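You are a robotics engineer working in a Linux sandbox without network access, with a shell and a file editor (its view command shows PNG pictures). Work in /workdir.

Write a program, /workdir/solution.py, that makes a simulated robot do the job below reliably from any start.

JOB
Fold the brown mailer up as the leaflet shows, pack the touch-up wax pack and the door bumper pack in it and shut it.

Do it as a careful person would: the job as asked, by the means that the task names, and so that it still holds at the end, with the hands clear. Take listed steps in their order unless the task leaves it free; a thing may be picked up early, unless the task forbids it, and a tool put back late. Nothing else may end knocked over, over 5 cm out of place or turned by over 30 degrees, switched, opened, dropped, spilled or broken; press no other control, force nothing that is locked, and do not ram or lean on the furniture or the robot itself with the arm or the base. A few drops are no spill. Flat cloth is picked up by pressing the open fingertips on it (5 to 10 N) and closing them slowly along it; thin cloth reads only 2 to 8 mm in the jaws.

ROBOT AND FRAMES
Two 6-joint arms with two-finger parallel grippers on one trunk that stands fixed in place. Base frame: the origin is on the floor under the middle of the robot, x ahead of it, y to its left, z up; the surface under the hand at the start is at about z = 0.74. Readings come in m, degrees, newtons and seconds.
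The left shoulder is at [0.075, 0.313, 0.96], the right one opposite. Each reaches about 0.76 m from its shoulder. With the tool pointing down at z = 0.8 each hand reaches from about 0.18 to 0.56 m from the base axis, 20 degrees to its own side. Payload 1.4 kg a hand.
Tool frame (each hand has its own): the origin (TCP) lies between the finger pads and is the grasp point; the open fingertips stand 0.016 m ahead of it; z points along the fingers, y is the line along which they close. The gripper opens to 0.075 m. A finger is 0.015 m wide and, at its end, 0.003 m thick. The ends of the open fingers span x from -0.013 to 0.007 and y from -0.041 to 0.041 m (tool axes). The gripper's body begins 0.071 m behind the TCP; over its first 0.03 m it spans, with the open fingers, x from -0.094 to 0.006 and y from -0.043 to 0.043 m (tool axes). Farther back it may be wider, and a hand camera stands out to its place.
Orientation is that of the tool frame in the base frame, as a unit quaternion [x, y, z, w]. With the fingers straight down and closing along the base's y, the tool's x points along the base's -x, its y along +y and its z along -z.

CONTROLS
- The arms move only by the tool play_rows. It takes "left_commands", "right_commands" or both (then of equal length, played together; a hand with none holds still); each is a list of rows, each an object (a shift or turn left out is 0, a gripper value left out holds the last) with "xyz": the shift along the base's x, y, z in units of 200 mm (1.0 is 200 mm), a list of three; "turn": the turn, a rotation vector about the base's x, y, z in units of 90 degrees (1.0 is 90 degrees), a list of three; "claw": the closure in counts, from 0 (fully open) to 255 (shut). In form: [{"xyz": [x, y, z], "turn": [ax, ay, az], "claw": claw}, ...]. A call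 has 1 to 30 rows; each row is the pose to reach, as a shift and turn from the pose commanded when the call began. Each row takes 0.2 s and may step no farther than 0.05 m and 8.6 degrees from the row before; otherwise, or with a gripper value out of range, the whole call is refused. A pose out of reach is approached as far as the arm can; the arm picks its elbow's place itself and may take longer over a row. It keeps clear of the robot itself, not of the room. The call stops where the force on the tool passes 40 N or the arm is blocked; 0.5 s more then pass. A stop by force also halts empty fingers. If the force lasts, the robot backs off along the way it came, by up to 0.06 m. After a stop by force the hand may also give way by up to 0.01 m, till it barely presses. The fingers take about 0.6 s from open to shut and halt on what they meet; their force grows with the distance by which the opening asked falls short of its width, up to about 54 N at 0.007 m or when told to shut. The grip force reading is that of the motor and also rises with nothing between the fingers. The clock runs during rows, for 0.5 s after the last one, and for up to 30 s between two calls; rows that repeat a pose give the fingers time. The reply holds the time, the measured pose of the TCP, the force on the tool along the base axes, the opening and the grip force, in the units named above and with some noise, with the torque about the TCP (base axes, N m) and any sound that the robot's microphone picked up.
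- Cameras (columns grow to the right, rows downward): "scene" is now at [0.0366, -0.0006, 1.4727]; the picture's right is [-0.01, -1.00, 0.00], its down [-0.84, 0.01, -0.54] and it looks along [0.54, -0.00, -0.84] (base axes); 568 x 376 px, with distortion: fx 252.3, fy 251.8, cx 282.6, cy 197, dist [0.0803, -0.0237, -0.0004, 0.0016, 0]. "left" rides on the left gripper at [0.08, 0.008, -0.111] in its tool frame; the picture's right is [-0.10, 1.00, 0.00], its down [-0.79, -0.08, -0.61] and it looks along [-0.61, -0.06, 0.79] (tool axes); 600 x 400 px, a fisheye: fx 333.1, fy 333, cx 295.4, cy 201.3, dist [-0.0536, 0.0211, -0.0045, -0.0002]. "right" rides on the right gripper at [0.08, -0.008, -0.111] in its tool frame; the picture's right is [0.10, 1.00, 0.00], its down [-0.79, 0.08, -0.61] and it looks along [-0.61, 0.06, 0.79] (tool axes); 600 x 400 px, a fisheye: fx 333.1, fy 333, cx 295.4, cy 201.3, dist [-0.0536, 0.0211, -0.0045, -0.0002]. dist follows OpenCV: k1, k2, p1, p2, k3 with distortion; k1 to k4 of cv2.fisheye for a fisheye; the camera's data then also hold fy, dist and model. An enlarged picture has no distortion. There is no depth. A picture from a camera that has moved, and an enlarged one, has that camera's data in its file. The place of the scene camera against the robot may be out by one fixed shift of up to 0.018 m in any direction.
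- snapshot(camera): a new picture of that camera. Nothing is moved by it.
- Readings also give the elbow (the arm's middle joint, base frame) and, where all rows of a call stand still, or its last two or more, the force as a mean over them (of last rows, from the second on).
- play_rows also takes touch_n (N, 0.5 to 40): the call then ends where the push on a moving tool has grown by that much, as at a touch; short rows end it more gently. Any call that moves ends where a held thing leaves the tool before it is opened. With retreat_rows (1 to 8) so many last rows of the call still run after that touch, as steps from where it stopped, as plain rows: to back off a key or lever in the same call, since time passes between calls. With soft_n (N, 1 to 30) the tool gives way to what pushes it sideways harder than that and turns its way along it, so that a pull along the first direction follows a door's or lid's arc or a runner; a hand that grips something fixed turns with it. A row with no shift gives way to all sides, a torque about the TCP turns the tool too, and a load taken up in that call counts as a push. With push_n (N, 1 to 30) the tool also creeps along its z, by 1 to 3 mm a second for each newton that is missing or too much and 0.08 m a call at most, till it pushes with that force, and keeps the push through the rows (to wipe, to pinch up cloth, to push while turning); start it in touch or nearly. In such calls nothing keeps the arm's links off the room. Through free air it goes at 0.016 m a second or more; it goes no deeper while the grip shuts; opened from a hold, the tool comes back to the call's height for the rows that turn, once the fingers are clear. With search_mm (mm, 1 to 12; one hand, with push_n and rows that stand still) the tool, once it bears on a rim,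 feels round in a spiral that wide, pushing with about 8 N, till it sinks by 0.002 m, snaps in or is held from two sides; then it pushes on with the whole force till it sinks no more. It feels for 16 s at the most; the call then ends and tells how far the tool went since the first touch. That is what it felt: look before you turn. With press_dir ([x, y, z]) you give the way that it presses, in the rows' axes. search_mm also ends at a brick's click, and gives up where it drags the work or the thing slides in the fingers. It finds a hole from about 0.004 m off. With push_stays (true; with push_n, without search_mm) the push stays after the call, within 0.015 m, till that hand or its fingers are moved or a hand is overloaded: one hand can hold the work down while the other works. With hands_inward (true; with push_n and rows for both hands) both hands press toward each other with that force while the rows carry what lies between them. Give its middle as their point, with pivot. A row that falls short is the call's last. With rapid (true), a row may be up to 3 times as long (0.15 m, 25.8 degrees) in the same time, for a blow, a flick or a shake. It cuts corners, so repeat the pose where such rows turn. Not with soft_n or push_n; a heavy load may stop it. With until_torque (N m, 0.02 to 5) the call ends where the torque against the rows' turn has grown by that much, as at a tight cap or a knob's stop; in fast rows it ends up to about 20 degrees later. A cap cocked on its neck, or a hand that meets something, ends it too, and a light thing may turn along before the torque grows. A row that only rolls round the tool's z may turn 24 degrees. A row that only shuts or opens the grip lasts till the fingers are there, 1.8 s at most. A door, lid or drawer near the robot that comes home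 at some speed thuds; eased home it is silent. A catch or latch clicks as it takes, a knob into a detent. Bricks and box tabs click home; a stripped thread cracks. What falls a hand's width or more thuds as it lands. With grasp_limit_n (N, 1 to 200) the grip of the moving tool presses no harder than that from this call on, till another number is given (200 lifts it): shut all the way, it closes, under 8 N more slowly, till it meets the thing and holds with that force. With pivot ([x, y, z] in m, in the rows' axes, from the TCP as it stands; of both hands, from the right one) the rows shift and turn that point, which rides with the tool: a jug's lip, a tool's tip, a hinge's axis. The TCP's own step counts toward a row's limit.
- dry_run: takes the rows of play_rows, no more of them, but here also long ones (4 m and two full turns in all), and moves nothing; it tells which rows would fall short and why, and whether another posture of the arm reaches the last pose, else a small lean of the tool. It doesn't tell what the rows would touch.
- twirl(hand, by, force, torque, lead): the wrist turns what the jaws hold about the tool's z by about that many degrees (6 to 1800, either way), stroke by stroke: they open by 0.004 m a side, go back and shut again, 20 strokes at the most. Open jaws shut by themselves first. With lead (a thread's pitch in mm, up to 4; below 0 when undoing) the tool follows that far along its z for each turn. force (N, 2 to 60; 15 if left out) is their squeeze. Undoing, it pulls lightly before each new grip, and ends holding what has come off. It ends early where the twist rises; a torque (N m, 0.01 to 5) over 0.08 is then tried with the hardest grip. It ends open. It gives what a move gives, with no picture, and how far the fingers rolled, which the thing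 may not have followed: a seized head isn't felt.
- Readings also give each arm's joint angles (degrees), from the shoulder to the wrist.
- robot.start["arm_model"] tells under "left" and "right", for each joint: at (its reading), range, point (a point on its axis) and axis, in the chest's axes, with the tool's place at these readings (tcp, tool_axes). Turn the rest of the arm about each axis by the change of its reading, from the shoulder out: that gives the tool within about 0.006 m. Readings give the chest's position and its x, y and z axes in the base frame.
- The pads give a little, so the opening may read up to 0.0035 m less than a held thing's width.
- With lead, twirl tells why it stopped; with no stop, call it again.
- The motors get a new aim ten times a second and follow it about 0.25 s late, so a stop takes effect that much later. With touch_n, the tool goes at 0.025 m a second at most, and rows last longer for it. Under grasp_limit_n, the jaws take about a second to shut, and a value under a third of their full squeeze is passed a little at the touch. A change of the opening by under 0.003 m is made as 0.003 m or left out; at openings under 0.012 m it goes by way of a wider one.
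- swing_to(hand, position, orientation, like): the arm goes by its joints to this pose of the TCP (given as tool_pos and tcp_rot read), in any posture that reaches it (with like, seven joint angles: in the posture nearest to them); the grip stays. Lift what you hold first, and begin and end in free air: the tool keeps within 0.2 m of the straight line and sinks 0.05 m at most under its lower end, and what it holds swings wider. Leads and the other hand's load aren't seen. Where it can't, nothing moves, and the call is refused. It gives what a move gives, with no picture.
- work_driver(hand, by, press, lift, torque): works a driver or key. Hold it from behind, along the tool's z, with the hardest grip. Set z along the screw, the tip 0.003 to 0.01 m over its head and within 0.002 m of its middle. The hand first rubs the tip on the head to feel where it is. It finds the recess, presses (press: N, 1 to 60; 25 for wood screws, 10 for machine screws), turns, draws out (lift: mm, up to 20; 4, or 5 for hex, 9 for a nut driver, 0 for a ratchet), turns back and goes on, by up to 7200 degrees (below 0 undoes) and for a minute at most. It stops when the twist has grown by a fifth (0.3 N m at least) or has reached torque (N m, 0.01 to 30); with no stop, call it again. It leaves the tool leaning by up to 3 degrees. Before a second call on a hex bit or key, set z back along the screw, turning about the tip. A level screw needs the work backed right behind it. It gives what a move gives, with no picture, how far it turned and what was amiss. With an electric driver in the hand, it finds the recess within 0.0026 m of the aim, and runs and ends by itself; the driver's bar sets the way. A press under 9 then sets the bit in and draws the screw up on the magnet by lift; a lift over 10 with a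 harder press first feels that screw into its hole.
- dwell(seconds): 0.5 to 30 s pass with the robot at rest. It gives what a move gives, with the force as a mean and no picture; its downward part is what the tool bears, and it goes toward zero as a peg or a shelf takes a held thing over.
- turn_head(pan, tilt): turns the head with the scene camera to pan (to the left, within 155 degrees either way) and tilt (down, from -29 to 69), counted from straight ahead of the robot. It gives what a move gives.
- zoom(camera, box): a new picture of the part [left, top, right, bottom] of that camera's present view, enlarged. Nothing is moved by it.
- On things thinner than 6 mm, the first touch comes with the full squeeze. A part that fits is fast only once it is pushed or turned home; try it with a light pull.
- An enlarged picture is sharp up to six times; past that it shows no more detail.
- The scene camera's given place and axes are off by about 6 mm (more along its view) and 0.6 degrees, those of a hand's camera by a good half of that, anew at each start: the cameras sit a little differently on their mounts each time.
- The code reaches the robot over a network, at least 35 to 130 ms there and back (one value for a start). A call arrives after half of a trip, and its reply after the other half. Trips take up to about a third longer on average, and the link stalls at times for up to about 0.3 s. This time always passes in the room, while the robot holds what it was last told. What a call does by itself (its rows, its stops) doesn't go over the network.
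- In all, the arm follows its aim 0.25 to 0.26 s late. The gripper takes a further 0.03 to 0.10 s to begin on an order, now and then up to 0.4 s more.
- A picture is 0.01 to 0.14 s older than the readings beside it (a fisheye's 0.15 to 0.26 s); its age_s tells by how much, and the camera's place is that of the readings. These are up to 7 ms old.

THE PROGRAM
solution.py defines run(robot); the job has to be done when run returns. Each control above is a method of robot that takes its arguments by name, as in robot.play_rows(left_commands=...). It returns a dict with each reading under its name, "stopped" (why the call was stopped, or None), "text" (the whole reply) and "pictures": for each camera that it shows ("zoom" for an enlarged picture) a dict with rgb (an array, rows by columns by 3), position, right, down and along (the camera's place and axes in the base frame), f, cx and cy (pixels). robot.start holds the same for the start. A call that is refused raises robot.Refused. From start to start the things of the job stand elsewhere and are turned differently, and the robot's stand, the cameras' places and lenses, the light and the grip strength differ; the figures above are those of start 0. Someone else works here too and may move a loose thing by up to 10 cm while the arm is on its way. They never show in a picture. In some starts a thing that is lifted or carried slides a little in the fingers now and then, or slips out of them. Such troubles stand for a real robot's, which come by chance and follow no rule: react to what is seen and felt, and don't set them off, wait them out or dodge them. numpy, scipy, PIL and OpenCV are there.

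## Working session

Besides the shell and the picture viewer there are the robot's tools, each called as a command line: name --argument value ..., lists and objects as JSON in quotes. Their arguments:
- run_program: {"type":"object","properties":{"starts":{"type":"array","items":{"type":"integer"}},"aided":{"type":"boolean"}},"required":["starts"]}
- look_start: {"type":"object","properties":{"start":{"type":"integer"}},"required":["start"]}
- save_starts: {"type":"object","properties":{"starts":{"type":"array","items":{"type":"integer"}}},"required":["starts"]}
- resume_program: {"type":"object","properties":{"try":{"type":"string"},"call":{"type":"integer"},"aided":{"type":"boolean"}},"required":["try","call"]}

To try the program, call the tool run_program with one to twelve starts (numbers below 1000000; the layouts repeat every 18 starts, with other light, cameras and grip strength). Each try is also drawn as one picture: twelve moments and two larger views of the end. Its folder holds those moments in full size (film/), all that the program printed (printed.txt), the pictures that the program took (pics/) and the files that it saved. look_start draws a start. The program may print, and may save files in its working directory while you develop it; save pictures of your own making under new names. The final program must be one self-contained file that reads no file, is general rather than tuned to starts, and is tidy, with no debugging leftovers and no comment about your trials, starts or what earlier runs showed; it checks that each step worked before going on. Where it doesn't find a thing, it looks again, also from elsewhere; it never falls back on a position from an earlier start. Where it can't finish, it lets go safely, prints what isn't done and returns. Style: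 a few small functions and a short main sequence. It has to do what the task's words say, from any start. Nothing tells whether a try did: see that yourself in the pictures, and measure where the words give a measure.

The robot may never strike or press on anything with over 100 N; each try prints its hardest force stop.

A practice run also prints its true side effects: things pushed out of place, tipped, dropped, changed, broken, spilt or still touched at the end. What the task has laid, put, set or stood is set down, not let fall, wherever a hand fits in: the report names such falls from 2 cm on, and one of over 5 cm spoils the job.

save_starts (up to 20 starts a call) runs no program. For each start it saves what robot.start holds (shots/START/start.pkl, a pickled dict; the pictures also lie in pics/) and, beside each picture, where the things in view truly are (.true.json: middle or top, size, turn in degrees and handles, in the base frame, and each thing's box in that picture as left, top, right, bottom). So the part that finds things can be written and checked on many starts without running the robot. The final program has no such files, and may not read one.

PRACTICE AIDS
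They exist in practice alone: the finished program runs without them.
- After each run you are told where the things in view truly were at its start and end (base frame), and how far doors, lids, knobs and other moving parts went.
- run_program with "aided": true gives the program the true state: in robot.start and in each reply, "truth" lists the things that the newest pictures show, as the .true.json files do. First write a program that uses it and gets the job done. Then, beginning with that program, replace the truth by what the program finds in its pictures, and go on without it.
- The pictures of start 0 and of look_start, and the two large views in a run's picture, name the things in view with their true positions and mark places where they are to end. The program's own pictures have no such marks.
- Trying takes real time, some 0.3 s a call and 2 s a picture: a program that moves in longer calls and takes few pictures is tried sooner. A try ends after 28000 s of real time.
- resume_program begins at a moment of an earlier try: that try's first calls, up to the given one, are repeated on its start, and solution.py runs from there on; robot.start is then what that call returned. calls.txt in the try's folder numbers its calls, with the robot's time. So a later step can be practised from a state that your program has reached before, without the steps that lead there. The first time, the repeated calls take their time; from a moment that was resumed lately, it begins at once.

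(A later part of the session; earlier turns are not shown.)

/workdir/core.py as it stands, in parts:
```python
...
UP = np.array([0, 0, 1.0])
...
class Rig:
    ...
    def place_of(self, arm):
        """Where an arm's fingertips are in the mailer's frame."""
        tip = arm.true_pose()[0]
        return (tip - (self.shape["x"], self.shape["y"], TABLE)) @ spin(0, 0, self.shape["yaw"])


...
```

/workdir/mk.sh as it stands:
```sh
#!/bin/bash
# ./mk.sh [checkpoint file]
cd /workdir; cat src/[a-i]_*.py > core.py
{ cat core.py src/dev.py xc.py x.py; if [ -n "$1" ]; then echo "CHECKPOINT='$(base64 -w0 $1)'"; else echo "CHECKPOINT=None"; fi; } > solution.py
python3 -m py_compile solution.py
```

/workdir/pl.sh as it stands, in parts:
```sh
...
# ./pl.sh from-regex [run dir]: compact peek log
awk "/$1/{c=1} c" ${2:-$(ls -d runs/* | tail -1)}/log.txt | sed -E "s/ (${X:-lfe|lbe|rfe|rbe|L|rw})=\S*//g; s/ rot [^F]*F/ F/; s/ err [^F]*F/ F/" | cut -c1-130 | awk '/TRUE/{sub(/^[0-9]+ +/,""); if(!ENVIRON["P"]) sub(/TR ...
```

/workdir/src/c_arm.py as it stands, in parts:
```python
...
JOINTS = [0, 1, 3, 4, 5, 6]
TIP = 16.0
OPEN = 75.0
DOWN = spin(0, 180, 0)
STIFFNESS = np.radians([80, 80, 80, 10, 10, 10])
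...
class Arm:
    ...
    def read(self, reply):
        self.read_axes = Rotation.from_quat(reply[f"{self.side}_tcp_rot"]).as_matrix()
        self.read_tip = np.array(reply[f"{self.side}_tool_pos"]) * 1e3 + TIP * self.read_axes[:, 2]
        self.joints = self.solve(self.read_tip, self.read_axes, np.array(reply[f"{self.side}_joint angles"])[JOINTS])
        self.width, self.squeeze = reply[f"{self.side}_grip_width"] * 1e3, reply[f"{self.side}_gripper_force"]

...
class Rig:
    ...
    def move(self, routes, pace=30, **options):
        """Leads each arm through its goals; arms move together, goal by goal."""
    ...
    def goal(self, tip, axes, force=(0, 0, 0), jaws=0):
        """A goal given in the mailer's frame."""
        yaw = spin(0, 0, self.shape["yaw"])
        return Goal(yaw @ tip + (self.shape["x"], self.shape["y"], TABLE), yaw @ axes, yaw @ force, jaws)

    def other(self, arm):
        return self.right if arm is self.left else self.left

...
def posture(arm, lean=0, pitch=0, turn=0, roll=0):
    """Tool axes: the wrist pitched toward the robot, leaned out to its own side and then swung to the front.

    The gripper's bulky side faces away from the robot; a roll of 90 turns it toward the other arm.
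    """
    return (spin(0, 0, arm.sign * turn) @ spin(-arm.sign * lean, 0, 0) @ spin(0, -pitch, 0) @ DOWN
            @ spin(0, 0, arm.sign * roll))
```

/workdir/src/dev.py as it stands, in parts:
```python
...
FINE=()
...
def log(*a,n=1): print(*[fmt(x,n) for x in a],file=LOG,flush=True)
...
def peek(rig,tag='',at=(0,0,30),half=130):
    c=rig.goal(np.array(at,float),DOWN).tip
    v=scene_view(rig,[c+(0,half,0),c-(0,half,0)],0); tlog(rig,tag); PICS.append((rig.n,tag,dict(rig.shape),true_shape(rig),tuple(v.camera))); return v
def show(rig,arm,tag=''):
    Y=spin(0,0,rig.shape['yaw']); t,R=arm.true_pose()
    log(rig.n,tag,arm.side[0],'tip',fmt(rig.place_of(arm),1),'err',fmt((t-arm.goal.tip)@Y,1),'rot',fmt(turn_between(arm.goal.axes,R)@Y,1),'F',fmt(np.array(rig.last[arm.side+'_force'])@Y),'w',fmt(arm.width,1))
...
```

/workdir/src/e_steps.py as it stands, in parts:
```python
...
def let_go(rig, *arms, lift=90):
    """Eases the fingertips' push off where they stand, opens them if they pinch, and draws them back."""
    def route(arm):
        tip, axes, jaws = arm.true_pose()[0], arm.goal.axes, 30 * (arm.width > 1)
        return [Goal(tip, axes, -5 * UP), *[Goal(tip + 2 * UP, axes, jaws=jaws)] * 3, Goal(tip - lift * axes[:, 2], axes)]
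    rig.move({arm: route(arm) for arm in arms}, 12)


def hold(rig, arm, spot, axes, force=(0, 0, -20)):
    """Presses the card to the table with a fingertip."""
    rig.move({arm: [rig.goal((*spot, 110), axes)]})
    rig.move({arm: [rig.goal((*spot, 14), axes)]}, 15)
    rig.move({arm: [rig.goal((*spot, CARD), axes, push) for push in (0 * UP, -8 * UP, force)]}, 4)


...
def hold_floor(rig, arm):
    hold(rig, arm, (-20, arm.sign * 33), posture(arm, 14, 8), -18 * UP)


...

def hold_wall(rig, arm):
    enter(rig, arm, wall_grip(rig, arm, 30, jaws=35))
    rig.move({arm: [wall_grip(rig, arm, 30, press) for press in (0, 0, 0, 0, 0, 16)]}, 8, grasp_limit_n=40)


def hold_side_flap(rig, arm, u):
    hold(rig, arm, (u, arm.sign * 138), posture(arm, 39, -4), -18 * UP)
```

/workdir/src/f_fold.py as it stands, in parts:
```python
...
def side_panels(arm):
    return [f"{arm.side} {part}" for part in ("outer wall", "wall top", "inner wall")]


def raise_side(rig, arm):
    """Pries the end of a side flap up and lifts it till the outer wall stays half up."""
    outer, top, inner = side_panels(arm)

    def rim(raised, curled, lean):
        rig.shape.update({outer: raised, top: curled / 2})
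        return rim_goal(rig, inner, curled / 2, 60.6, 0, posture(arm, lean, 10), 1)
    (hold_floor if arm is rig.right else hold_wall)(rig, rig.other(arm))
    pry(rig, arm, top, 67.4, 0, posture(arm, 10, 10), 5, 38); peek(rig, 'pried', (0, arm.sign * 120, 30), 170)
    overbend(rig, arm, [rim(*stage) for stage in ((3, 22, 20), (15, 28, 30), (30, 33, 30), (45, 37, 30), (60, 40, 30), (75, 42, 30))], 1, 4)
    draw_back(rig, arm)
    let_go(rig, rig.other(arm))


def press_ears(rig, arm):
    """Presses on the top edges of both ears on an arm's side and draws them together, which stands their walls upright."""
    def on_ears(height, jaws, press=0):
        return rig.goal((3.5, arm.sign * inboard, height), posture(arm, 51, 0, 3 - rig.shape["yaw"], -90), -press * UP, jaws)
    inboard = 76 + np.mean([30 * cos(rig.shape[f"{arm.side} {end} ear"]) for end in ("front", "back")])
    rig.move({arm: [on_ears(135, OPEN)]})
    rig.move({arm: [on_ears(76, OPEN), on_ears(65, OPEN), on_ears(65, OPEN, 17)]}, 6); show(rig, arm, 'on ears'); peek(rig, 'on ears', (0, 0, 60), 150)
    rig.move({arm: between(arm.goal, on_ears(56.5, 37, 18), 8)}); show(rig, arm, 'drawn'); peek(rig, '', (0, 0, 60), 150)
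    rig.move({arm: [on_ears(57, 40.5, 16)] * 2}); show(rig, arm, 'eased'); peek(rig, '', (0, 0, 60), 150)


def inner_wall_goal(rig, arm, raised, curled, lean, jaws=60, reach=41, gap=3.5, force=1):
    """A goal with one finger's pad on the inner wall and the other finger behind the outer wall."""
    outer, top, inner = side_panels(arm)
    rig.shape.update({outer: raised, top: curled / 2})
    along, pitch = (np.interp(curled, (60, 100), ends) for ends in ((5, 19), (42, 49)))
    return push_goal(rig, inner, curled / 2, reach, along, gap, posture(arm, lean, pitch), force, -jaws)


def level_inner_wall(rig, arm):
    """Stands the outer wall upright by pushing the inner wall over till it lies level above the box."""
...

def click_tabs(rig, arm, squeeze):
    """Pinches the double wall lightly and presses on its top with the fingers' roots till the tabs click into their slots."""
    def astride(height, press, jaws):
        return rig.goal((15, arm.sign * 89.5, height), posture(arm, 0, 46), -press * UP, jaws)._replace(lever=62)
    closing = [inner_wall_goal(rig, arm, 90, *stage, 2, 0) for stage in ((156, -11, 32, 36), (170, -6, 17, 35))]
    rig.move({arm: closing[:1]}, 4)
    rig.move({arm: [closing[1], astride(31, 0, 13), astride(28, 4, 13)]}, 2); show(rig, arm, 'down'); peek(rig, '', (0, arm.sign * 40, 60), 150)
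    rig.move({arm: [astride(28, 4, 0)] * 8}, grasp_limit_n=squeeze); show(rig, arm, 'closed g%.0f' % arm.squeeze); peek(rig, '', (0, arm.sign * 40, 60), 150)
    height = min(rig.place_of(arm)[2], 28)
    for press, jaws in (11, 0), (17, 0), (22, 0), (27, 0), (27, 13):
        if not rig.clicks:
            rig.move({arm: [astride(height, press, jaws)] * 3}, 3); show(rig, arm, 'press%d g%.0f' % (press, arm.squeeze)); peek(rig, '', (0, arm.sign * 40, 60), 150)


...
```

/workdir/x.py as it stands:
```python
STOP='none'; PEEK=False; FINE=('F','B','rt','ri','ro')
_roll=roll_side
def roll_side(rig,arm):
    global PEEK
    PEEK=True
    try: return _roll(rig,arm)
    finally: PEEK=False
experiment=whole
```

```bash
cd /workdir
cat > rl.sh <<'E'
#!/bin/bash
# ./rl.sh rundir from-regex nth [head]: compact log of one attempt
awk "/^==/{on=0} /^== .*$2/{c++; if(c==$3)on=1} on" runs/$1/log.txt | sed -E "s/ (${X:-lfe|lbe|L|rw})=\S*//g; s/ rot [^F]*F/ F/; s/\(the readings.*//; s/; the commanded.*//" | if [ -z "$E" ]; then sed 's/ err [^F]*F/ F/'; else cat; fi | grep -vE "${V:-^[0-9]+ f[0-9]|TROUBLE}" | awk '/TRUE/{sub(/^[0-9]+ +/,""); if(!ENVIRON["P"]) sub(/TRUE [^ ]+ [^ ]+ [^ ]+ /,""); printf " |%s",$0; next} {printf "\n%s",$0}' | cut -c1-${W:-180} | sed -n "${4:-1,40}p"; echo
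E
chmod +x rl.sh; P=1 ./rl.sh 097_start4 roll_side_r 1 14,30; E=1 V=xxx X='lfe|lbe|L|rw|rfe|rbe|ro|rt|ri' ./rl.sh 097_start2 raise_side_l 1;  for s in 1 2 9; do grep -A30 "raise_side_l" runs/097_start$s/log.txt | grep -E "SV|pry" | sed -E "s/ (lfe|lbe|L|rw|rfe|rbe|ro|rt|ri)=\S*//g" | cut -c1-110 | head -8; done
```

```text
291 on ears l tip 3.5 79.0 64.8 F -3 2 20 w 73.7 |on ears TRUE 410 6 1  F=84.9 B=83.1 rfe=88 rbe=88 ro=79.8 rt=54.6 ri=64.0
293 drawn l tip -1.6 77.5 61.2 F -4 1 22 w 37.2 |TRUE 412 6 0  F=91.7 B=83.3 rfe=89 rbe=88 ro=79.7 rt=54.5 ri=64.2
295 eased l tip -0.5 77.8 61.6 F -1 2 20 w 41.0 |TRUE 412 6 1  F=91.7 B=83.3 rfe=89 rbe=88 ro=79.7 rt=54.5 ri=64.2
297 rolled r tip 18.7 -76.0 40.0 F -4 -4 6 w 36.9 |TRUE 412 6 1  F=91.5 B=84.6 rfe=89 rbe=89 ro=86.8 rt=39.6 ri=103.7
300 down r tip 12.4 -88.0 21.5 F 1 0 3 w 14.1 |TRUE 412 6 1  F=91.4 B=82.4 rfe=90 rbe=90 ro=89.9 rt=69.1 ri=107.7
302 closed g14 r tip 11.3 -87.7 20.8 F -0 0 3 w 9.1 |TRUE 412 6 1  F=91.4 B=82.4 rfe=90 rbe=90 ro=90.0 rt=69.3 ri=110.7
304 press11 g14 r tip 10.7 -88.6 19.1 F -2 0 15 w 9.1 |TRUE 412 6 1  F=91.4 B=82.4 rfe=90 rbe=90 ro=90.0 rt=69.5 ri=110.5
306 press17 g14 r tip 9.7 -89.5 17.7 F -2 0 17 w 9.1 |TRUE 412 6 1  F=91.4 B=82.5 rfe=90 rbe=90 ro=90.0 rt=69.9 ri=110.2
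308 press22 g14 r tip 9.1 -89.9 17.1 F -5 -1 19 w 9.1 |TRUE 412 6 1  F=91.4 B=82.5 rfe=90 rbe=90 ro=90.0 rt=70.3 ri=109.8
310 press27 g13 r tip 9.1 -89.9 17.1 F -4 -0 20 w 9.1 |TRUE 412 6 1  F=91.4 B=82.5 rfe=90 rbe=90 ro=89.9 rt=70.6 ri=109.5
312 press27 g0 r tip 5.8 -90.4 12.9 F -4 -0 21 w 12.9 |TRUE 412 6 1  F=91.3 B=82.5 rfe=90 rbe=90 ro=89.8 rt=70.1 ri=108.8
318 on ears l tip 2.4 79.7 63.7 F -1 2 20 w 74.1 |on ears TRUE 412 4 -2  F=91.1 B=82.8 rfe=90 rbe=90 ro=89.8 rt=69.9 ri=109.0
320 drawn l tip -5.2 78.6 62.2 F -4 2 23 w 37.6 |TRUE 420 3 -3  F=91.4 B=83.4 rfe=90 rbe=90 ro=89.9 rt=69.9 ri=109.0
322 eased l tip -3.9 78.5 62.3 F -1 2 19 w 40.7 |TRUE 420 3 -2  F=91.4 B=83.3 rfe=90 rbe=90 ro=89.9 rt=69.9 ri=109.0
324 rolled r tip 11.8 -83.0 30.8 F -3 -3 1 w 38.8 |TRUE 420 3 -2  F=91.4 B=83.3 rfe=90 rbe=90 ro=89.9 rt=69.9 ri=109.0
327 down r tip 9.2 -91.8 20.0 F 1 1 4 w 13.7 |TRUE 421 3 -2  F=91.3 B=82.9 rfe=90 rbe=90 ro=89.9 rt=69.7 ri=109.3
329 closed g19 r tip 9.4 -91.1 19.8 F -0 -0 4 w 9.1 |TRUE 421 3 -2  F=91.3 B=82.9 rfe=90 rbe=90 ro=90.0 rt=69.6 ri=110.5


== 396_raise_side_l
pry left wall top table 0.8 -0.8 1.3 4.8
  miss -0.1 9.1 1.0
   20 1.5 -12.6 17.0
   28 1.4 -14.2 24.8
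   36 1.4 -17.3 33.1
   44 -3.0 -40.8 40.9
407 pry l tip -2.8 171.5 46.7 err -2.8 -20.2 -10.7 F -0 0 -3 w 40.3
408 bite l tip -1.8 209.5 5.1 err -1.8 5.4 0.9 F -5 4 11 w 40.3
409 f3.7 l tip 0.5 209.8 13.4 err -2.3 8.9 -6.9 F -4 1 -0 w 26.1
410 f4.0 l tip 1.7 209.0 14.8 err -1.1 8.2 -5.4 F -3 2 -1 w 26.4
411 f2.5 l tip 5.1 177.5 55.4 err 2.4 -8.9 1.3 F 2 1 -2 w 26.1
412 f0.8 l tip 0.6 152.7 79.2 err 0.6 -10.3 -4.3 F -0 0 -2 w 26.1
413 f1.2 l tip -0.7 136.3 92.1 err -0.7 -1.0 -10.5 F -0 1 -2 w 26.1
414 f0.4 l tip -1.3 106.4 103.7 err -1.3 -2.1 -9.8 F 1 1 -1 w 26.1
415 f0.0 l tip -1.1 80.8 105.1 err -1.1 2.1 -11.0 F -4 2 -1 w 26.1
421 SV 404 2 -4 d(+1 +0 -0.2) F=91. B=88. lw=0. ag 0.21

pry left wall top table 0.9 -1.9 1.6 4.9
444 pry l tip -3.4 168.2 47.3 err -3.4 -23.3 -10.0 rot -5.8 -2.1 -0.5 F 0 2 -2 w 40.2
458 SV 405 -2 -4 d(-1 -0 +0.2) F=89. B=88 lw=0. ag 0.15
pry left wall top table 0.8 -2.0 1.9 2.7
469 pry l tip 0.5 191.9 45.7 err 0.5 -0.2 -12.0 rot -1.1 -2.8 0.8 F 0 6 -2 w 40.2
483 SV 405 -4 -5 d(-0 -0 +0.1) F=89. B=88 lt=16. li=0/4 lw=0. ag 0.17
pry left wall top table 0.9 -1.4 3.1 3.2
494 pry l tip 1.2 176.8 47.0 err 1.2 -15.2 -10.9 rot -4.2 -2.8 0.4 F 1 3 -2 w 40.5
pry left wall top table 0.8 -0.8 1.3 4.8
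407 pry l tip -2.8 171.5 46.7 err -2.8 -20.2 -10.7 rot -4.1 -2.1 -0.8 F -0 0 -3 w 40.3
421 SV 404 2 -4 d(+1 +0 -0.2) F=91. B=88. lw=0. ag 0.21
pry left wall top table 0.9 -0.4 2.0 5.1
432 pry l tip 2.3 192.8 44.5 err 2.3 1.2 -13.0 rot -0.6 -2.9 0.5 F 1 5 -2 w 40.6
446 SV 401 2 -4 d(+1 +1 -0.1) F=90. B=88. lw=0. ag 0.20
pry left wall top table 0.9 -1.6 1.4 3.5
457 pry l tip 2.2 192.1 48.1 err 2.2 -0.0 -9.8 rot -0.6 -2.8 0.4 F -0 5 -1 w 40.3
pry left wall top table -1.2 -2.0 2.9 2.8
510 pry l tip 2.8 191.6 43.8 err 2.8 -0.1 -11.6 rot -0.9 -3.2 0.6 F 1 5 0 w 40.0
524 SV 402 1 -8 d(-1 +1 +0.6) F=84/79 B=88. lt=16. li=0/4 ag 0.16
pry left wall top table -0.9 -1.0 2.0 1.2
535 pry l tip 0.7 180.8 43.9 err 0.7 -11.0 -11.8 rot -2.5 -2.7 0.6 F -0 3 -2 w 40.3
552 SV 438 10 -9 d(-1 +1 -0.1) F=88. B=89. lo=45. lt=20. li=0/6 ag -0.11 0.15
559 SV 412 2 -3 d(-1 -0 +0.4) F=89. B=89. lo=45. lt=22/18 li=0/6 ag 0.13
```

```bash
cd /workdir; grep -n "hold_wall\|wall_grip\|hold_floor" src/*.py | cut -c1-110; python3 - <<'E'
p='src/f_fold.py'; s=open(p).read()
s=s.replace("rig.goal((3.5, arm.sign * inboard, height)","rig.goal((2.7, arm.sign * inboard, height)")
s=s.replace("on_ears(56.5, 37, 18), 8)","on_ears(54.5, 31, 18), 9)").replace("on_ears(57, 40.5, 16)","on_ears(55, 34.5, 16)")
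s=s.replace("(hold_floor if arm is rig.right else hold_wall)(rig, rig.other(arm))","hold_floor(rig, rig.other(arm))")
s=s[:s.index('def click_tabs')]+'''def click_tabs(rig, arm):
    """Sinks astride the double wall till the palm presses on its top, and pinches it till the tabs click into their slots.

    A firm pinch brings the tabs over the slots but holds the inner wall up, so the jaws shut and open by turns.
    """
    def astride(height, press, jaws):
        return rig.goal((26, arm.sign * 89.5, height), posture(arm, 0, 50), -press * UP, jaws)._replace(lever=PALM)
    closing = [inner_wall_goal(rig, arm, 90, *stage, 2, 0) for stage in ((156, -11, 32, 36), (170, -6, 17, 35))]
    rig.move({arm: closing[:1]}, 4)
    rig.move({arm: [closing[1], astride(31, 0, 13), astride(15, 12, 14)]}, 2); show(rig, arm, 'down'); peek(rig, '', (0, arm.sign * 40, 60), 150)
    for press, pinch in (16, 0), (21, 7), (25, 0), (25, 5), (25, 8):
        for jaws in 14, pinch, 14:
            if not rig.clicks:
                rig.move({arm: [astride(15, press, jaws)] * 3}, 3); show(rig, arm, 'press%d j%d g%.0f' % (press, jaws, arm.squeeze)); peek(rig, '', (0, arm.sign * 40, 60), 150)


def roll_side(rig, arm):
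    """Rolls the inner wall down with one finger while the other backs the outer wall, and locks it."""
    trapped = rig.shape[f"{arm.side} wall top"] + rig.shape[f"{arm.side} inner wall"] > 160 or arm is rig.left
    level_inner_wall(rig, arm)
    if not trapped:
        press_ears(rig, rig.left)
    rolling = [inner_wall_goal(rig, arm, 90, *stage, 38, 2, 3) for stage in ((100, 20, 52), (118, 11, 47), (140, 0, 37))]
    rig.clicks = 0
    with suppress(Trouble):
        rig.move({arm: [goal._replace(force=goal.force * UP) for goal in rolling]}, 4, grasp_limit_n=200); show(rig, arm, 'rolled'); peek(rig, '', (0, arm.sign * 40, 60), 150)
        click_tabs(rig, arm)
    let_go(rig, arm, lift=10)
    if not rig.clicks:
        unrolling = [*rolling[::-1], inner_wall_goal(rig, arm, 70, 100, 35, OPEN)]
        rig.move({arm: [goal._replace(force=0 * UP) for goal in unrolling]}, 6); peek(rig, 'unrolled', (0, arm.sign * 40, 60), 150)
    rig.move({arm: [arm.goal._replace(tip=arm.goal.tip + 80 * UP)]}, 15)
    if not trapped:
        let_go(rig, rig.left)
    if rig.clicks:
        return {f"{arm.side} tabs": True, **dict(zip(side_panels(arm), (90, 80, 100))), "front wall": 88, "back wall": 86}
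'''
open(p,'w').write(s)
p='src/c_arm.py'; s=open(p).read()
s=s.replace("TIP = 16.0\n","TIP = 16.0\nPALM = 87.0\n")
open(p,'w').write(s)
p='src/e_steps.py'; s=open(p).read()
s=s.replace("hold(rig, arm, (-20, arm.sign * 33), posture(arm, 14, 8), -18 * UP)","hold(rig, arm, (-17, arm.sign * 25), posture(arm, 9, 18), -19 * UP)")
i=s.index("def hold_wall"); j=s.index("def hold_side_flap"); s=s[:i]+s[j:]
open(p,'w').write(s)
E
./mk.sh runs/097_start1/ck_267_roll_side_r.pkl; python3 t_d.py "(400,410,420)" "(-9,-3,2)" raiser raisel rollr rolll 2>&1 | tail -20 | cut -c1-300; sed -n 1,40p t_d.py | cut -c1-220
```

```text
src/e_steps.py:149:def hold_floor(rig, arm):
src/e_steps.py:153:def wall_grip(rig, arm, height, press=0, jaws=0, pitch=38):
src/e_steps.py:158:def hold_wall(rig, arm):
src/e_steps.py:159:    enter(rig, arm, wall_grip(rig, arm, 30, jaws=35))
src/e_steps.py:160:    rig.move({arm: [wall_grip(rig, arm, 30, press) for press in (0, 0, 0, 0, 0, 16)]}, 8, g
src/f_fold.py:112:    (hold_floor if arm is rig.right else hold_wall)(rig, rig.other(arm))
src/f_fold.py:145:    (hold_floor if arm is rig.right else hold_wall)(rig, rig.other(arm))
raiser yaws (-9, -3, 2) 400: . . . | 410: . . . | 420: . . .
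raisel yaws (-9, -3, 2) 400: . . . | 410: . . . | 420: . . .
rollr yaws (-9, -3, 2) 400: rst-6 . . | 410: . . . | 420: . . .
rolll yaws (-9, -3, 2) 400: . . . | 410: . . . | 420: . . .
import os; os.environ['OMP_NUM_THREADS']=os.environ['OPENBLAS_NUM_THREADS']='1'
from fake import *
from multiprocessing import Pool
import itertools
B=dict(back_wall=78); F=dict(B,front_wall=80); E=dict(F,left_front_ear=90,right_front_ear=90,left_back_ear=85,right_back_ear=85); X=dict(E,front_wall=88,back_wall=88)
S={'lift':(lift_lid,(),{}),'back':(bend_back_wall,(),dict(back_wall=40)),'crack':(crack_front_wall,(),dict(B,right_lid_wing=32)),'front':(bend_front_wall,(),dict(B,front_wall=27)),'earsl':(fold_ears,('left',),F),'earsr':
'raiser':(raise_side,('right',),E),'raisel':(raise_side,('left',),X),'rollr':(roll_side,('right',),dict(E,right_outer_wall=46)),'rolll':(roll_side,('left',),dict(X,left_outer_wall=46)),
'wingl':(fold_wing,('left',),X),'wingr':(fold_wing,('right',),X),'tuck':(fold_tuck,('right',),X),'shut':(shut_lid,(),dict(X,tuck_flap=46))}
def one(a):
    n,x,y,yaw=a; f,args,sh=S[n]; r=Fake(**{**dict(x=x,y=y,yaw=yaw),**{k.replace('_',' '):v for k,v in sh.items()}}); park(r)
    f(r,*[getattr(r,a) for a in args]); park(r)
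    if not r.seen: return '.'
    k=min(r.seen,key=r.seen.get); return '%s%s%.0f'%(k[1],k[2][:2],max(-99,r.seen[k]))
if __name__=='__main__':
  for n in sys.argv[3:]:
    xs,yaws=eval(sys.argv[1]),eval(sys.argv[2])
    with Pool(2) as p: out=p.map(one,[(n,x,0,yaw) for x in xs for yaw in yaws])
    print(n,'yaws',yaws,' | '.join('%d: '%x+' '.join(out[i*len(yaws):(i+1)*len(yaws)]) for i,x in enumerate(xs)))
```

```bash
cd /workdir; sed -i "s/STOP='none'/STOP='stow_pack'/" x.py; ./mk.sh runs/097_start1/ck_267_roll_side_r.pkl
```

```text
(no output)
```

resume_program --try "097_start1" --call 267 --aided true

```text
start 1: the program ran to its end; ended at 976 s after 188 calls; force stops 2, the hardest at 51 N; side effects: none; picture: runs/098_start1/film.png
truly, at the start (base frame, m): brown mailer middle [0.37, 0.027, 0.741], turned -140.0 degrees; touch-up wax pack middle [0.478, 0.242, 0.749], turned 40.0 degrees; brown mailer inside top [0.373, 0.024, 0.743], turned -140.0 degrees; door bumper pack middle [0.482, -0.433, 0.749], turned 128.0 degrees; brown mailer right back ear middle [0.337, -0.113, 0.741], turned to 0.0 degrees (shut 90.0, open 0.0); brown mailer right wall top middle [0.247, -0.075, 0.741], turned to 0.0 degrees (shut 90.0, open 0.0); brown mailer right inner wall middle [0.221, -0.097, 0.741], turned to 0.0 degrees (shut 90.0, open 0.0); brown mailer right outer wall middle [0.274, -0.053, 0.741], turned to -0.0 degrees (shut 90.0, open 0.0); brown mailer right lid wing middle [0.401, -0.175, 0.741], turned to 0.0 degrees (shut 90.0, open 0.0); brown mailer back wall middle [0.426, -0.041, 0.741], turned to -0.0 degrees (shut 90.0, open 0.0); brown mailer right front ear middle [0.226, 0.02, 0.741], turned to -0.0 degrees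 (shut 90.0, open 0.0); brown mailer lid middle [0.481, -0.107, 0.741], turned to -0.0 degrees (shut 90.0, open 0.0); brown mailer tuck flap middle [0.534, -0.171, 0.741], turned to -0.0 degrees (shut 90.0, open 0.0); brown mailer front wall middle [0.314, 0.094, 0.741], turned to 0.0 degrees (shut 90.0, open 0.0); brown mailer left back ear middle [0.514, 0.034, 0.741], turned to 0.0 degrees (shut 90.0, open 0.0); brown mailer left lid wing middle [0.563, -0.04, 0.741], turned to 0.0 degrees (shut 90.0, open 0.0)
truly, at the end (base frame, m): brown mailer middle [0.421, 0.035, 0.741], turned -94.0 degrees; touch-up wax pack middle [0.432, 0.365, 0.749], turned 39.0 degrees; brown mailer inside top [0.425, 0.035, 0.743], turned -94.0 degrees; door bumper pack middle [0.482, -0.433, 0.749], turned 128.0 degrees; brown mailer left inner wall middle [0.433, 0.229, 0.743], turned to 0.1 degrees (shut 90.0, open 0.0); brown mailer left wall top middle [0.431, 0.195, 0.742], turned to 0.2 degrees (shut 90.0, open 0.0); brown mailer left front ear middle [0.39, 0.136, 0.774], turned to 70.5 degrees (shut 90.0, open 0.0); brown mailer left lid wing middle [0.5, 0.136, 0.859], turned to 0.1 degrees (shut 90.0, open 0.0); brown mailer left outer wall middle [0.429, 0.16, 0.742], turned to 0.5 degrees (shut 90.0, open 0.0); cabinet hinge carton middle [0.37, 0.78, 0.832], turned 180.0 degrees; black bar pull middle [0.531, 0.7, 0.825], turned -95.0 degrees; brown mailer left back ear middle [0.464, 0.131, 0.775], turned to 69.9 degrees (shut 90.0, open 0.0); brown mailer right wall top middle [0.412, -0.107, 0.782], turned to 76.7 degrees (shut 90.0, open 0.0)
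truly, parts that move: brown mailer right back ear turns from 90 (shut) to 0 (open) degrees: 0 at the start, -8.8 to 160.8 on the way, 101.9 at the end; brown mailer right wall top turns from 90 (shut) to 0 (open) degrees: 0 at the start, -0.1 to 99.2 on the way, 76.7 at the end; brown mailer right inner wall turns from 90 (shut) to 0 (open) degrees: 0 at the start, 0 to 112.5 on the way, 100.9 at the end; brown mailer right outer wall turns from 90 (shut) to 0 (open) degrees: -0 at the start, -0.1 to 95.8 on the way, 36.7 at the end; brown mailer right lid wing turns from 90 (shut) to 0 (open) degrees: 0 at the start, -0.9 to 56.9 on the way, 9 at the end; brown mailer back wall turns from 90 (shut) to 0 (open) degrees: -0 at the start, -0 to 140.4 on the way, 83.9 at the end; brown mailer right front ear turns from 90 (shut) to 0 (open) degrees: -0 at the start, -7.2 to 168.2 on the way, 102.1 at the end; brown mailer lid turns from 90 (shut) to 0 (open) degrees: -0 at the start, -4.4 to 11.1 on the way, -0.3 at the end
```

```bash
cd /workdir; grep -E "^==|TROUB|GAVE|Error" runs/098*/log.txt | tr '\n' ' ' | cut -c1-500; X='lfe|lbe|L|rw|rfe|rbe' ./rl.sh 098_start1 roll_side_r 1;  X='lfe|lbe|L|rw|rfe|rbe|ro|rt|ri' ./rl.sh 098_start1 raise_side_l 1;  X='L|rw|rfe|rbe|ro|rt|ri' ./rl.sh 098_start1 roll_side_l 1
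```

```text
== 267_roll_side_r == 304_roll_side_r == 356_roll_side_r == 384_carry_box == 391_roll_side_r GAVE UP the right tabs stays unfolded 

== 267_roll_side_r |level  F=73.9 B=70.6 ro=95.7 rt=52.8 ri=19.3
281 on ears l tip 0.1 76.5 65.7 F 1 0 16 w 74.7 |on ears  F=73.7 B=70.8 ro=95.4 rt=54.6 ri=18.4
283 drawn l tip 0.8 78.4 55.8 F -3 1 18 w 30.6 | F=89.4 B=91.1 ro=90.2 rt=62.3 ri=18.1
285 eased l tip 0.4 77.9 57.3 F -2 1 16 w 33.6 | F=87.7 B=89.6 ro=90.4 rt=62.4 ri=17.8
287 rolled r tip 18.6 -76.8 39.8 F -3 -3 4 w 36.3 | F=87.7 B=89.6 ro=90.1 rt=99.0 ri=40.3
290 play_rows stopped in row 14 (right hand): the held thing left the tool
291 down r tip 30.9 -88.8 23.7 F -3 -2 20 w 13.5 | F=84.9 B=90.2 ro=89.8 rt=70.6 ri=104.0
293 press16 j14 g6 r tip 29.7 -88.9 22.4 F -5 -4 24 w 13.5 | F=84.9 B=90.2 ro=89.8 rt=70.6 ri=104.0
295 play_rows stopped in row 2 (right hand): the force on the tool passed its limit at 40 N  |unrolled  F=83.1 B=83.8 ro=66.5 rt=54.0 ri=60.0
304 SV 405 -5 -6 d(+0 -0 +0.3) F=81. B=83. ro=88/55 rt=71/54 ri=94/60 ag 0.11 0.12
```

```bash
cd /workdir; python3 - <<'E'
p='src/f_fold.py'; s=open(p).read()
i=s.index("    rig.move({arm: [closing[1], astride(31, 0, 13)"); j=s.index("def roll_side")
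s=s[:i]+'''    rig.move({arm: [closing[1], astride(31, 0, 13), astride(20, 11, 14)]}, 2); show(rig, arm, 'down'); peek(rig, '', (0, arm.sign * 40, 60), 150)
    height = np.clip(rig.place_of(arm)[2], 19, 25)
    for pinch, most in (7.5, 16), (0, 18), (6.5, 20), (8.5, 20), (0, 22):
        for press, jaws in (10, 14), (10, pinch), (most, pinch), (most, 14):
            if not rig.clicks:
                rig.move({arm: [astride(height, press, jaws)] * 3}, 3); show(rig, arm, 'press%d j%.1f g%.0f' % (press, jaws, arm.squeeze)); peek(rig, '', (0, arm.sign * 40, 60), 150)


'''+s[j:]
open(p,'w').write(s)
E
cat > x.py <<'E'
STOP='stow_pack'; PEEK=False; FINE=('F','B','rt','ri','ro','lt','li','lo')
_roll=roll_side
def roll_side(rig,arm):
    global PEEK
    PEEK=True
    try: r=_roll(rig,arm)
    finally: PEEK=False
    if not r: raise SystemExit
    return r
experiment=whole
E
./mk.sh runs/097_start1/ck_267_roll_side_r.pkl
```

```text
(no output)
```

resume_program --try "097_start1" --call 267 --aided true

```text
start 1: the program ran to its end; ended at 816 s after 98 calls; force stops 0; side effects: none; picture: runs/099_start1/film.png
truly, at the start (base frame, m): brown mailer middle [0.37, 0.027, 0.741], turned -140.0 degrees; touch-up wax pack middle [0.478, 0.242, 0.749], turned 40.0 degrees; brown mailer inside top [0.373, 0.024, 0.743], turned -140.0 degrees; door bumper pack middle [0.482, -0.433, 0.749], turned 128.0 degrees; brown mailer right back ear middle [0.337, -0.113, 0.741], turned to 0.0 degrees (shut 90.0, open 0.0); brown mailer right wall top middle [0.247, -0.075, 0.741], turned to 0.0 degrees (shut 90.0, open 0.0); brown mailer right inner wall middle [0.221, -0.097, 0.741], turned to 0.0 degrees (shut 90.0, open 0.0); brown mailer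 right outer wall middle [0.274, -0.053, 0.741], turned to -0.0 degrees (shut 90.0, open 0.0); brown mailer right lid wing middle [0.401, -0.175, 0.741], turned to 0.0 degrees (shut 90.0, open 0.0); brown mailer back wall middle [0.426, -0.041, 0.741], turned to -0.0 degrees (shut 90.0, open 0.0); brown mailer right front ear middle [0.226, 0.02, 0.741], turned to -0.0 degrees (shut 90.0, open 0.0); brown mailer lid middle [0.481, -0.107, 0.741], turned to -0.0 degrees (shut 90.0, open 0.0); brown mailer tuck flap middle [0.534, -0.171, 0.741], turned to -0.0 degrees (shut 90.0, open 0.0); brown mailer front wall middle [0.314, 0.094, 0.741], turned to 0.0 degrees (shut 90.0, open 0.0); brown mailer left back ear middle [0.514, 0.034, 0.741], turned to 0.0 degrees (shut 90.0, open 0.0); brown mailer left lid wing middle [0.563, -0.04, 0.741], turned to 0.0 degrees (shut 90.0, open 0.0)
truly, at the end (base frame, m): brown mailer middle [0.396, -0.007, 0.741], turned -91.0 degrees; touch-up wax pack middle [0.432, 0.365, 0.749], turned 39.0 degrees; brown mailer inside top [0.4, -0.007, 0.743], turned -91.0 degrees; door bumper pack middle [0.482, -0.433, 0.749], turned 128.0 degrees; brown mailer right lid wing middle [0.448, -0.113, 0.86], turned to 9.0 degrees (shut 90.0, open 0.0); brown mailer left lid wing middle [0.457, 0.097, 0.86], turned to 0.1 degrees (shut 90.0, open 0.0); brown mailer right wall top middle [0.394, -0.097, 0.805], turned to 84.7 degrees (shut 90.0, open 0.0); brown mailer left wall top middle [0.398, 0.084, 0.805], turned to 85.0 degrees (shut 90.0, open 0.0); brown mailer right front ear middle [0.362, -0.096, 0.772], turned to 89.5 degrees (shut 90.0, open 0.0); brown mailer left front ear middle [0.367, 0.084, 0.772], turned to 89.5 degrees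 (shut 90.0, open 0.0); black bar pull middle [0.531, 0.7, 0.825], turned -95.0 degrees; brown mailer right outer wall middle [0.393, -0.1, 0.773], turned to 89.6 degrees (shut 90.0, open 0.0); cabinet hinge carton middle [0.37, 0.78, 0.832], turned 180.0 degrees; brown mailer left outer wall middle [0.398, 0.087, 0.773], turned to 89.6 degrees (shut 90.0, open 0.0); brown mailer right inner wall middle [0.394, -0.093, 0.774], turned to 94.6 degrees (shut 90.0, open 0.0); brown mailer left inner wall middle [0.398, 0.08, 0.774], turned to 94.3 degrees (shut 90.0, open 0.0)
truly, parts that move: brown mailer right back ear turns from 90 (shut) to 0 (open) degrees: 0 at the start, 0 to 110.6 on the way, 89.5 at the end; brown mailer right wall top turns from 90 (shut) to 0 (open) degrees: 0 at the start, 0 to 99.2 on the way, 84.7 at the end; brown mailer right inner wall turns from 90 (shut) to 0 (open) degrees: 0 at the start, 0 to 109.3 on the way, 94.6 at the end; brown mailer right outer wall turns from 90 (shut) to 0 (open) degrees: -0 at the start, -0 to 95.6 on the way, 89.6 at the end; brown mailer right lid wing turns from 90 (shut) to 0 (open) degrees: 0 at the start, -0.2 to 9 on the way, 9 at the end; brown mailer back wall turns from 90 (shut) to 0 (open) degrees: -0 at the start, -0 to 89.6 on the way, 89.3 at the end; brown mailer right front ear turns from 90 (shut) to 0 (open) degrees: -0 at the start, -0 to 112.4 on the way, 89.5 at the end; brown mailer lid turns from 90 (shut) to 0 (open) degrees: -0 at the start, -1.3 to 0.1 on the way, -0.1 at the end
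```

```bash
cd /workdir; r=$(ls runs | tail -1); grep -E "^==|TROUB|GAVE|Error" runs/$r/log.txt | tr '\n' ' ' | cut -c1-500; X='lfe|lbe|L|rw|rfe|rbe' ./rl.sh $r roll_side_r 1;  X='lfe|lbe|L|rw|rfe|rbe|ro|rt|ri' ./rl.sh $r raise_side_l 1;  X='L|rw|rfe|rbe|ro|rt|ri' ./rl.sh $r roll_side_l 1
```

```text
== 267_roll_side_r == 304_raise_side_l == 328_roll_side_l == 358_carry_box 

== 267_roll_side_r |level  F=74.2 B=70.6 ro=95.6 rt=51.9 ri=19.0
281 on ears l tip 1.6 78.1 65.7 F -1 -1 18 w 74.7 |on ears  F=73.7 B=70.7 ro=95.4 rt=53.5 ri=18.2
283 drawn l tip 1.3 78.3 56.0 F -1 0 18 w 30.3 | F=88.9 B=91.1 ro=90.1 rt=61.8 ri=18.1
285 eased l tip 0.6 78.0 57.1 F -2 1 16 w 33.3 | F=87.7 B=89.6 ro=90.4 rt=62.1 ri=17.7
287 rolled r tip 18.7 -76.8 38.9 F -3 -3 3 w 36.3 | F=87.7 B=89.6 ro=90.0 rt=98.9 ri=41.0
290 down r tip 25.0 -91.6 22.7 F -5 -3 17 w 14.1 | F=86.6 B=87.8 ro=89.9 rt=69.4 ri=109.3
292 press10 j14.0 g0 r tip 25.0 -91.5 23.1 F 0 1 10 w 13.8 | F=86.6 B=87.8 ro=89.9 rt=69.7 ri=109.0
294 press10 j7.5 g35 r tip 24.7 -90.8 23.2 F -0 0 8 w 8.7 | F=86.6 B=87.8 ro=90.0 rt=73.2 ri=107.0
296 press16 j7.5 g35 r tip 23.7 -91.5 21.8 F -1 0 12 w 8.7 | F=86.6 B=87.8 ro=90.0 rt=73.2 ri=107.0
298 play_rows None ['heard: click, click']
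298 press16 j14.0 g0 r tip 22.7 -90.3 19.6 F 0 -0 13 w 13.5 | F=86.6 B=87.9 ro=89.6 rt=84.6 ri=94.8
304 SV 410 1 -1 d(-0 +1 -0.3) F=88. B=88 ro=90. rt=80/85 ri=100/95 ag 0.14


== 304_raise_side_l
pry left wall top table 0.9 -5.6 0.5 4.9
  miss -1.8 -3.3 1.4
   20 0.4 -2.8 20.4
   28 0.6 -4.7 28.1
   36 0.3 -8.4 35.2
   44 -0.0 -12.9 42.0
315 pry l tip -1.6 186.8 48.1 F -0 6 0 w 40.5
316 bite l tip -3.9 205.0 5.3 F -5 3 3 w 40.5
328 SV 411 1 -1 d(-0 +0 +0.8) F=88. B=88 lo=46. lt=13/9 li=0/4 ag 0.16


== 328_roll_side_l |level  F=87.9 B=88.3 lfe=90 lbe=90 lo=90.4 lt=72.4 li=15.0
341 rolled l tip 17.6 76.8 39.5 F -3 3 4 w 36.6 | F=87.9 B=88.0 lfe=90 lbe=90 lo=90.1 lt=99.2 li=39.7
344 play_rows stopped in row 14 (left hand): the held thing left the tool
345 down l tip 21.6 88.8 20.9 F -4 1 19 w 12.9 | F=87.3 B=87.4 lfe=90 lbe=90 lo=89.8 lt=70.0 li=108.4
347 press10 j14.0 g0 l tip 21.9 88.7 22.1 F -2 0 12 w 12.9 | F=87.3 B=87.4 lfe=90 lbe=90 lo=89.9 lt=69.6 li=108.8
349 press10 j7.5 g33 l tip 22.1 88.5 21.4 F 1 -0 9 w 9.0 | F=87.4 B=87.5 lfe=90 lbe=90 lo=89.9 lt=76.7 li=103.6
351 press16 j7.5 g32 l tip 20.5 88.8 19.6 F -2 -0 15 w 9.0 | F=87.4 B=87.5 lfe=90 lbe=90 lo=89.9 lt=76.7 li=103.6
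353 play_rows None ['heard: click, click']
353 press16 j14.0 g0 l tip 20.0 89.1 19.1 F -0 -0 13 w 13.8 |tilt 2 z 745.0 F=88.9 B=88.8 lfe=90 lbe=90 lo=89.6 lt=84.8 li=94.6
358 SV 418 5 -1 d(-0 +0 +0.4) F=89. B=88 lfe=89. lbe=87 lo=90. lt=80/85 li=100/94 ag 0.16
```

```bash
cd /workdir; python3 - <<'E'
p='src/f_fold.py'; s=open(p).read()
s=s.replace('''    for pinch, most in (7.5, 16), (0, 18), (6.5, 20), (8.5, 20), (0, 22):
        for press, jaws in (10, 14), (10, pinch), (most, pinch), (most, 14):''','''    for most in 17, 19, 22, 22, 24:
        for press, jaws in (10, 14), (10, 0), (most, 0), (most, 14):''')
open(p,'w').write(s)
E
./mk.sh; cat sv.py | cut -c1-260; cat ov.py | cut -c1-200; sed -n '1,/^def park/p' src/d_calib.py
```

```text
import glob,pickle,numpy as np,cv2,os
SHORT={'front wall':'F','back wall':'B','left front ear':'lfe','right front ear':'rfe','left back ear':'lbe','right back ear':'rbe','left outer wall':'lo','left wall top':'lt','left inner wall':'li','right outer wall':'ro','right wall top':'rt','right inner wa
def load(k): return pickle.load(open(glob.glob('runs/%s_*/sv_%s_*.pkl'%tuple(k.split(':')))[0],'rb'))
def sheet(ims,cols,w,fn='tmp/a.png'):
    h=int(w*ims[0].shape[0]/ims[0].shape[1]); ims=[cv2.resize(i,(w,h),interpolation=cv2.INTER_AREA) for i in ims]
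    ims+=[0*ims[0]]*(-len(ims)%cols); cv2.imwrite(fn,np.vstack([np.hstack(ims[i:i+cols]) for i in range(0,len(ims),cols)])[...,::-1])
def fs(s): return '%.1f %.1f %.1f '%(s['x'],s['y'],s['yaw'])+' '.join('%s=%.0f'%(v,s[k]) for k,v in SHORT.items() if abs(s.get(k,0))>=1)
BOX=dict(F=89,B=89.5,lfe=90,rfe=90,lbe=86,rbe=86,lo=90,lt=80,li=100,ro=90,rt=77,ri=102)
FIX={'036:076':{},'036:105':dict(rw=32),'036:123':dict(B=78),'036:132':dict(B=78),'041:152':{},'044:161':{},'046:186':{},'047:222':dict(rbe=86),'047:258':dict(rbe=86,lbe=86),'048:286':dict(rbe=86,lbe=86),'057:322':dict(rbe=86),'057:351':dict(rbe=86),'058:391':
 '059:431':BOX,'064:441':BOX,'067:465':BOX,'067:489':BOX,'069:503':dict(BOX,T=46),'070:513':dict(BOX,T=46),'071:544':dict(BOX,L=18,T=59),'077:537':dict(BOX,L=37,T=68),'077:549':dict(BOX,L=54,T=56),'078:547':dict(BOX,L=91,T=88),'072:540':dict(BOX,L=24,T=104),'0
LONG={v:k for k,v in SHORT.items()}
def case(k):
    from core import View,Camera
    d=load(k); v=View(d['picture']); v.camera=Camera(*d['camera']); s=dict(d['shape']); s.update({LONG[a]:b for a,b in FIX.get(k,{}).items()}); return v,s
def overlay(v,s,Z=3,size=(900,840)):
    from core import placed_marks,card_evidence,nearest_peaks,on_table,HIDDEN,FLUTES
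    m=placed_marks(s,v.camera.origin); mid,ac,ev,wt=card_evidence(v,m,v.camera,8); o,w=nearest_peaks(ev,2.5)
    c=v.project(on_table(s,(0,0,80))); im=cv2.resize(v.picture['rgb'],None,fx=Z,fy=Z,interpolation=cv2.INTER_CUBIC)
    for p,h,kd,ww,t in zip(m.points,m.halves,m.kinds,w,wt):
        if t>.05:
            a,b=np.int32((v.project(np.array([p-.5*h,p+.5*h]))+.5)*Z); cv2.line(im,tuple(a),tuple(b),((0,255,255) if kd==FLUTES else (0,255,0)) if ww>.45*t else (255,0,0),2)
    return cv2.getRectSubPix(im,size,(float(c[0]*Z),float(c[1]*Z)))
import sys,pickle,glob
from sv import *
from core import *
def get(k):
    r,n=k.split(':'); a,b=r.split('_'); d=pickle.load(open('runs/%s_start%s/sv_%s.pkl'%(a,b,n),'rb')); v=View(d['picture']); v.camera=Camera(*d['camera']); return v,d
if __name__=='__main__':
    ims=[]
    for k in sys.argv[2:]:
        v,d=get(k); Z=2; im=overlay(v,d['shape'],Z,(568*Z,376*Z)) if 0 else None
        m=placed_marks(d['shape'],v.camera.origin); mid,ac,ev,wt=card_evidence(v,m,v.camera,8); o,w=nearest_peaks(ev,2.5)
        im=cv2.resize(v.picture['rgb'],None,fx=Z,fy=Z,interpolation=cv2.INTER_CUBIC)
        for p,h,ww,t in zip(m.points,m.halves,w,wt):
            if t>.05:
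                a,b=np.int32((v.project(np.array([p-.3*h,p+.3*h]))+.5)*Z); cv2.line(im,tuple(a),tuple(b),(0,255,0) if ww>.45*t else (255,0,0),2)
        ims.append(im); print(k,fs(d['shape']),'| true',fs(d['truth']) if 'x' in d['truth'] else '','%.2f'%np.divide(*agreement(v,d['shape'])),v.picture['rgb'].shape)
    sheet(ims,min(2,len(ims)),int(sys.argv[1]))


# ---------------------------------------------------------------- finding the mailer, and the hands against it

TABLE_CORNER, TABLE_CELL = np.array([60.0, -640.0]), 2.0
FINGER = np.array([(6.5, 23.5, -52), (6.5, 12, -25), (6.5, 5.7, -8), (6.5, 3.8, 6), (6, 2.3, 15), (6, -0.25, 15),
                   (-5.3, -0.25, 15), (-12.4, -0.25, 8), (-26, -0.25, -11), (-38, -0.25, -31)])


def scene_view(rig, points, margin=25):
    """An enlarged picture around the points, with the scene camera's known error taken out."""
    pixels = rig.overview.project(np.array(points, float))
    middle, size = (pixels.max(0) + pixels.min(0)) / 2, np.ptp(pixels, axis=0) + margin
    whole = np.array(rig.overview.colours.shape[1::-1])
    size = whole * min(1, max(size / whole))
    corner = np.clip(middle - size / 2, 0, whole - size)
    view = View(rig.call("zoom", camera="scene", box=[*map(int, corner), *map(int, corner + size)])["pictures"]["zoom"])
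    view.camera = rig.overview.camera
    return view


def top_view(view, height=0):
    """The picture laid out on a level over the table: rows along x, columns along y."""
    cells = np.moveaxis(np.mgrid[:380, :640], 0, -1) * TABLE_CELL + TABLE_CORNER
    pixels = view.project(np.dstack([cells, np.full(cells.shape[:2], TABLE + height)]))
    return view.sample(pixels), view.shows(pixels)


def band_pass(image):
    return cv2.GaussianBlur(image, (0, 0), 1.2) - cv2.GaussianBlur(image, (0, 0), 5)


def rough_blank(view):
    """The shape at which a drawing of the blank, darker than the table and creased, matches the picture."""
    colours, shown = top_view(view)
    warmth = cv2.blur(colours[..., 0] - colours[..., 2], (3, 3))
    brown = cv2.erode(np.uint8(shown & (warmth > 0.55 * np.median(warmth[shown]))), np.ones((9, 9)))
    image = cv2.copyMakeBorder(np.tanh(band_pass(colours.mean(-1)) / 0.02) * brown, *[160] * 4, cv2.BORDER_CONSTANT)
    guesses = []
    for yaw in range(-180, 180, 3):
        drawing = np.zeros((321, 321), np.float32)
        for panel in PANELS.values():
            corners = np.int32(16 * (160 + panel.outline @ spin(0, 0, yaw)[1::-1, :2].T / TABLE_CELL))
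            cv2.fillPoly(drawing, [corners], -1, shift=4)
            cv2.polylines(drawing, [corners], True, -2, shift=4)
        _, score, _, cell = cv2.minMaxLoc(cv2.matchTemplate(image, band_pass(drawing), cv2.TM_CCORR))
        guesses.append((score, *TABLE_CORNER + TABLE_CELL * np.array(cell[::-1]), yaw))
    _, x, y, yaw = max(guesses)
    return {**dict.fromkeys(PANELS, 0), "left tabs": False, "right tabs": False, "x": x, "y": y, "yaw": yaw}


def shape_model(view, shape, names):
    kinds = placed_marks(shape, view.camera.origin).kinds

    def model(values):
        return placed_marks({**shape, **dict(zip(names, values))}, view.camera.origin, kinds), view.camera
    return model, np.array([shape[name] for name in names], float)


def agreement(view, shape):
    """How much better than by chance the lines of a shape show in the picture, and how well they could."""
    middle, across, evidence, weight = card_evidence(view, placed_marks(shape, view.camera.origin), view.camera, 12)
    gaps = (middle[:, None] - middle) * 700 / view.picture["f"]
    crowd = (abs(np.einsum("ijk,ik->ij", gaps, across)) < 2.5) & (np.linalg.norm(gaps, axis=2) < 9) & (abs(across @ across.T) > 0.9)
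    share = weight / (crowd @ weight + 1e-6)
    return share @ (nearest_peaks(evidence, 2.5)[1] - 0.5 * evidence.mean(1) - 0.3 * weight), share @ weight


def locked(shape, side):
    return shape[f"{side} tabs"]


def loose_creases(shape):
    """The creases that may have given a little, and by how much."""
    loose = {name: 2.5 for name in PANELS if 8 < shape[name] and not any(side in name and locked(shape, side) for side in SIDES)}
    loose.update({f"{side} lid wing": 2.5 for side in SIDES if 8 < shape[f"{side} lid wing"] < 80})
    loose.update({name: 0.7 for name in ("front wall", "back wall") if all(locked(shape, side) for side in SIDES)})
    return {**loose, "lid": 1.5} if shape["back wall"] > 8 else loose


def nearest_shape(view, shape, slip, worked=()):
    """The shape fitted to the picture, for a mailer that may have slipped so far and had these creases worked."""
    spreads = {"x": slip, "y": slip, "yaw": slip / 3, **loose_creases(shape), **dict.fromkeys(worked, 5)}
    names, spread = [*spreads], np.array([*spreads.values()])
    model, expected = shape_model(view, shape, names)
    rough = search(view, model, expected, spread, int(np.clip(3.5 * slip * view.picture["f"] / 700, 30, 110)))
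    model, _ = shape_model(view, {**shape, **dict(zip(names, rough))}, names)
    return {**shape, **dict(zip(names, refine(view, model, rough, spread, tolerances=(4, 3, 2, 2), expected=expected).values))}


def fit_shape(view, guesses, slip, worked=()):
    """The best shape near any of the guesses, with each worked crease tried through its whole swing."""
    def best_of(likeliest, *others):
        return max(likeliest, *others, likeliest, key=lambda shape: agreement(view, shape)[0] + 0.5 * (shape is likeliest))
    best = best_of(*(nearest_shape(view, guess, slip, worked) for guess in guesses))
    for name in worked:
        angles = np.arange(-2, 93 if name == "lid" else 112, 2)
        scores = gaussian_filter1d([agreement(view, {**best, name: angle})[0] for angle in angles], 0.7)
        peaks = angles[(scores == maximum_filter1d(scores, 9)) & (scores >= scores.max() - 2) & (abs(angles - best[name]) > 4)]
        best = best_of(best, *(nearest_shape(view, {**best, name: angle}, 2, worked) for angle in peaks[:4]))
    return best


def park(rig, *arms):
```

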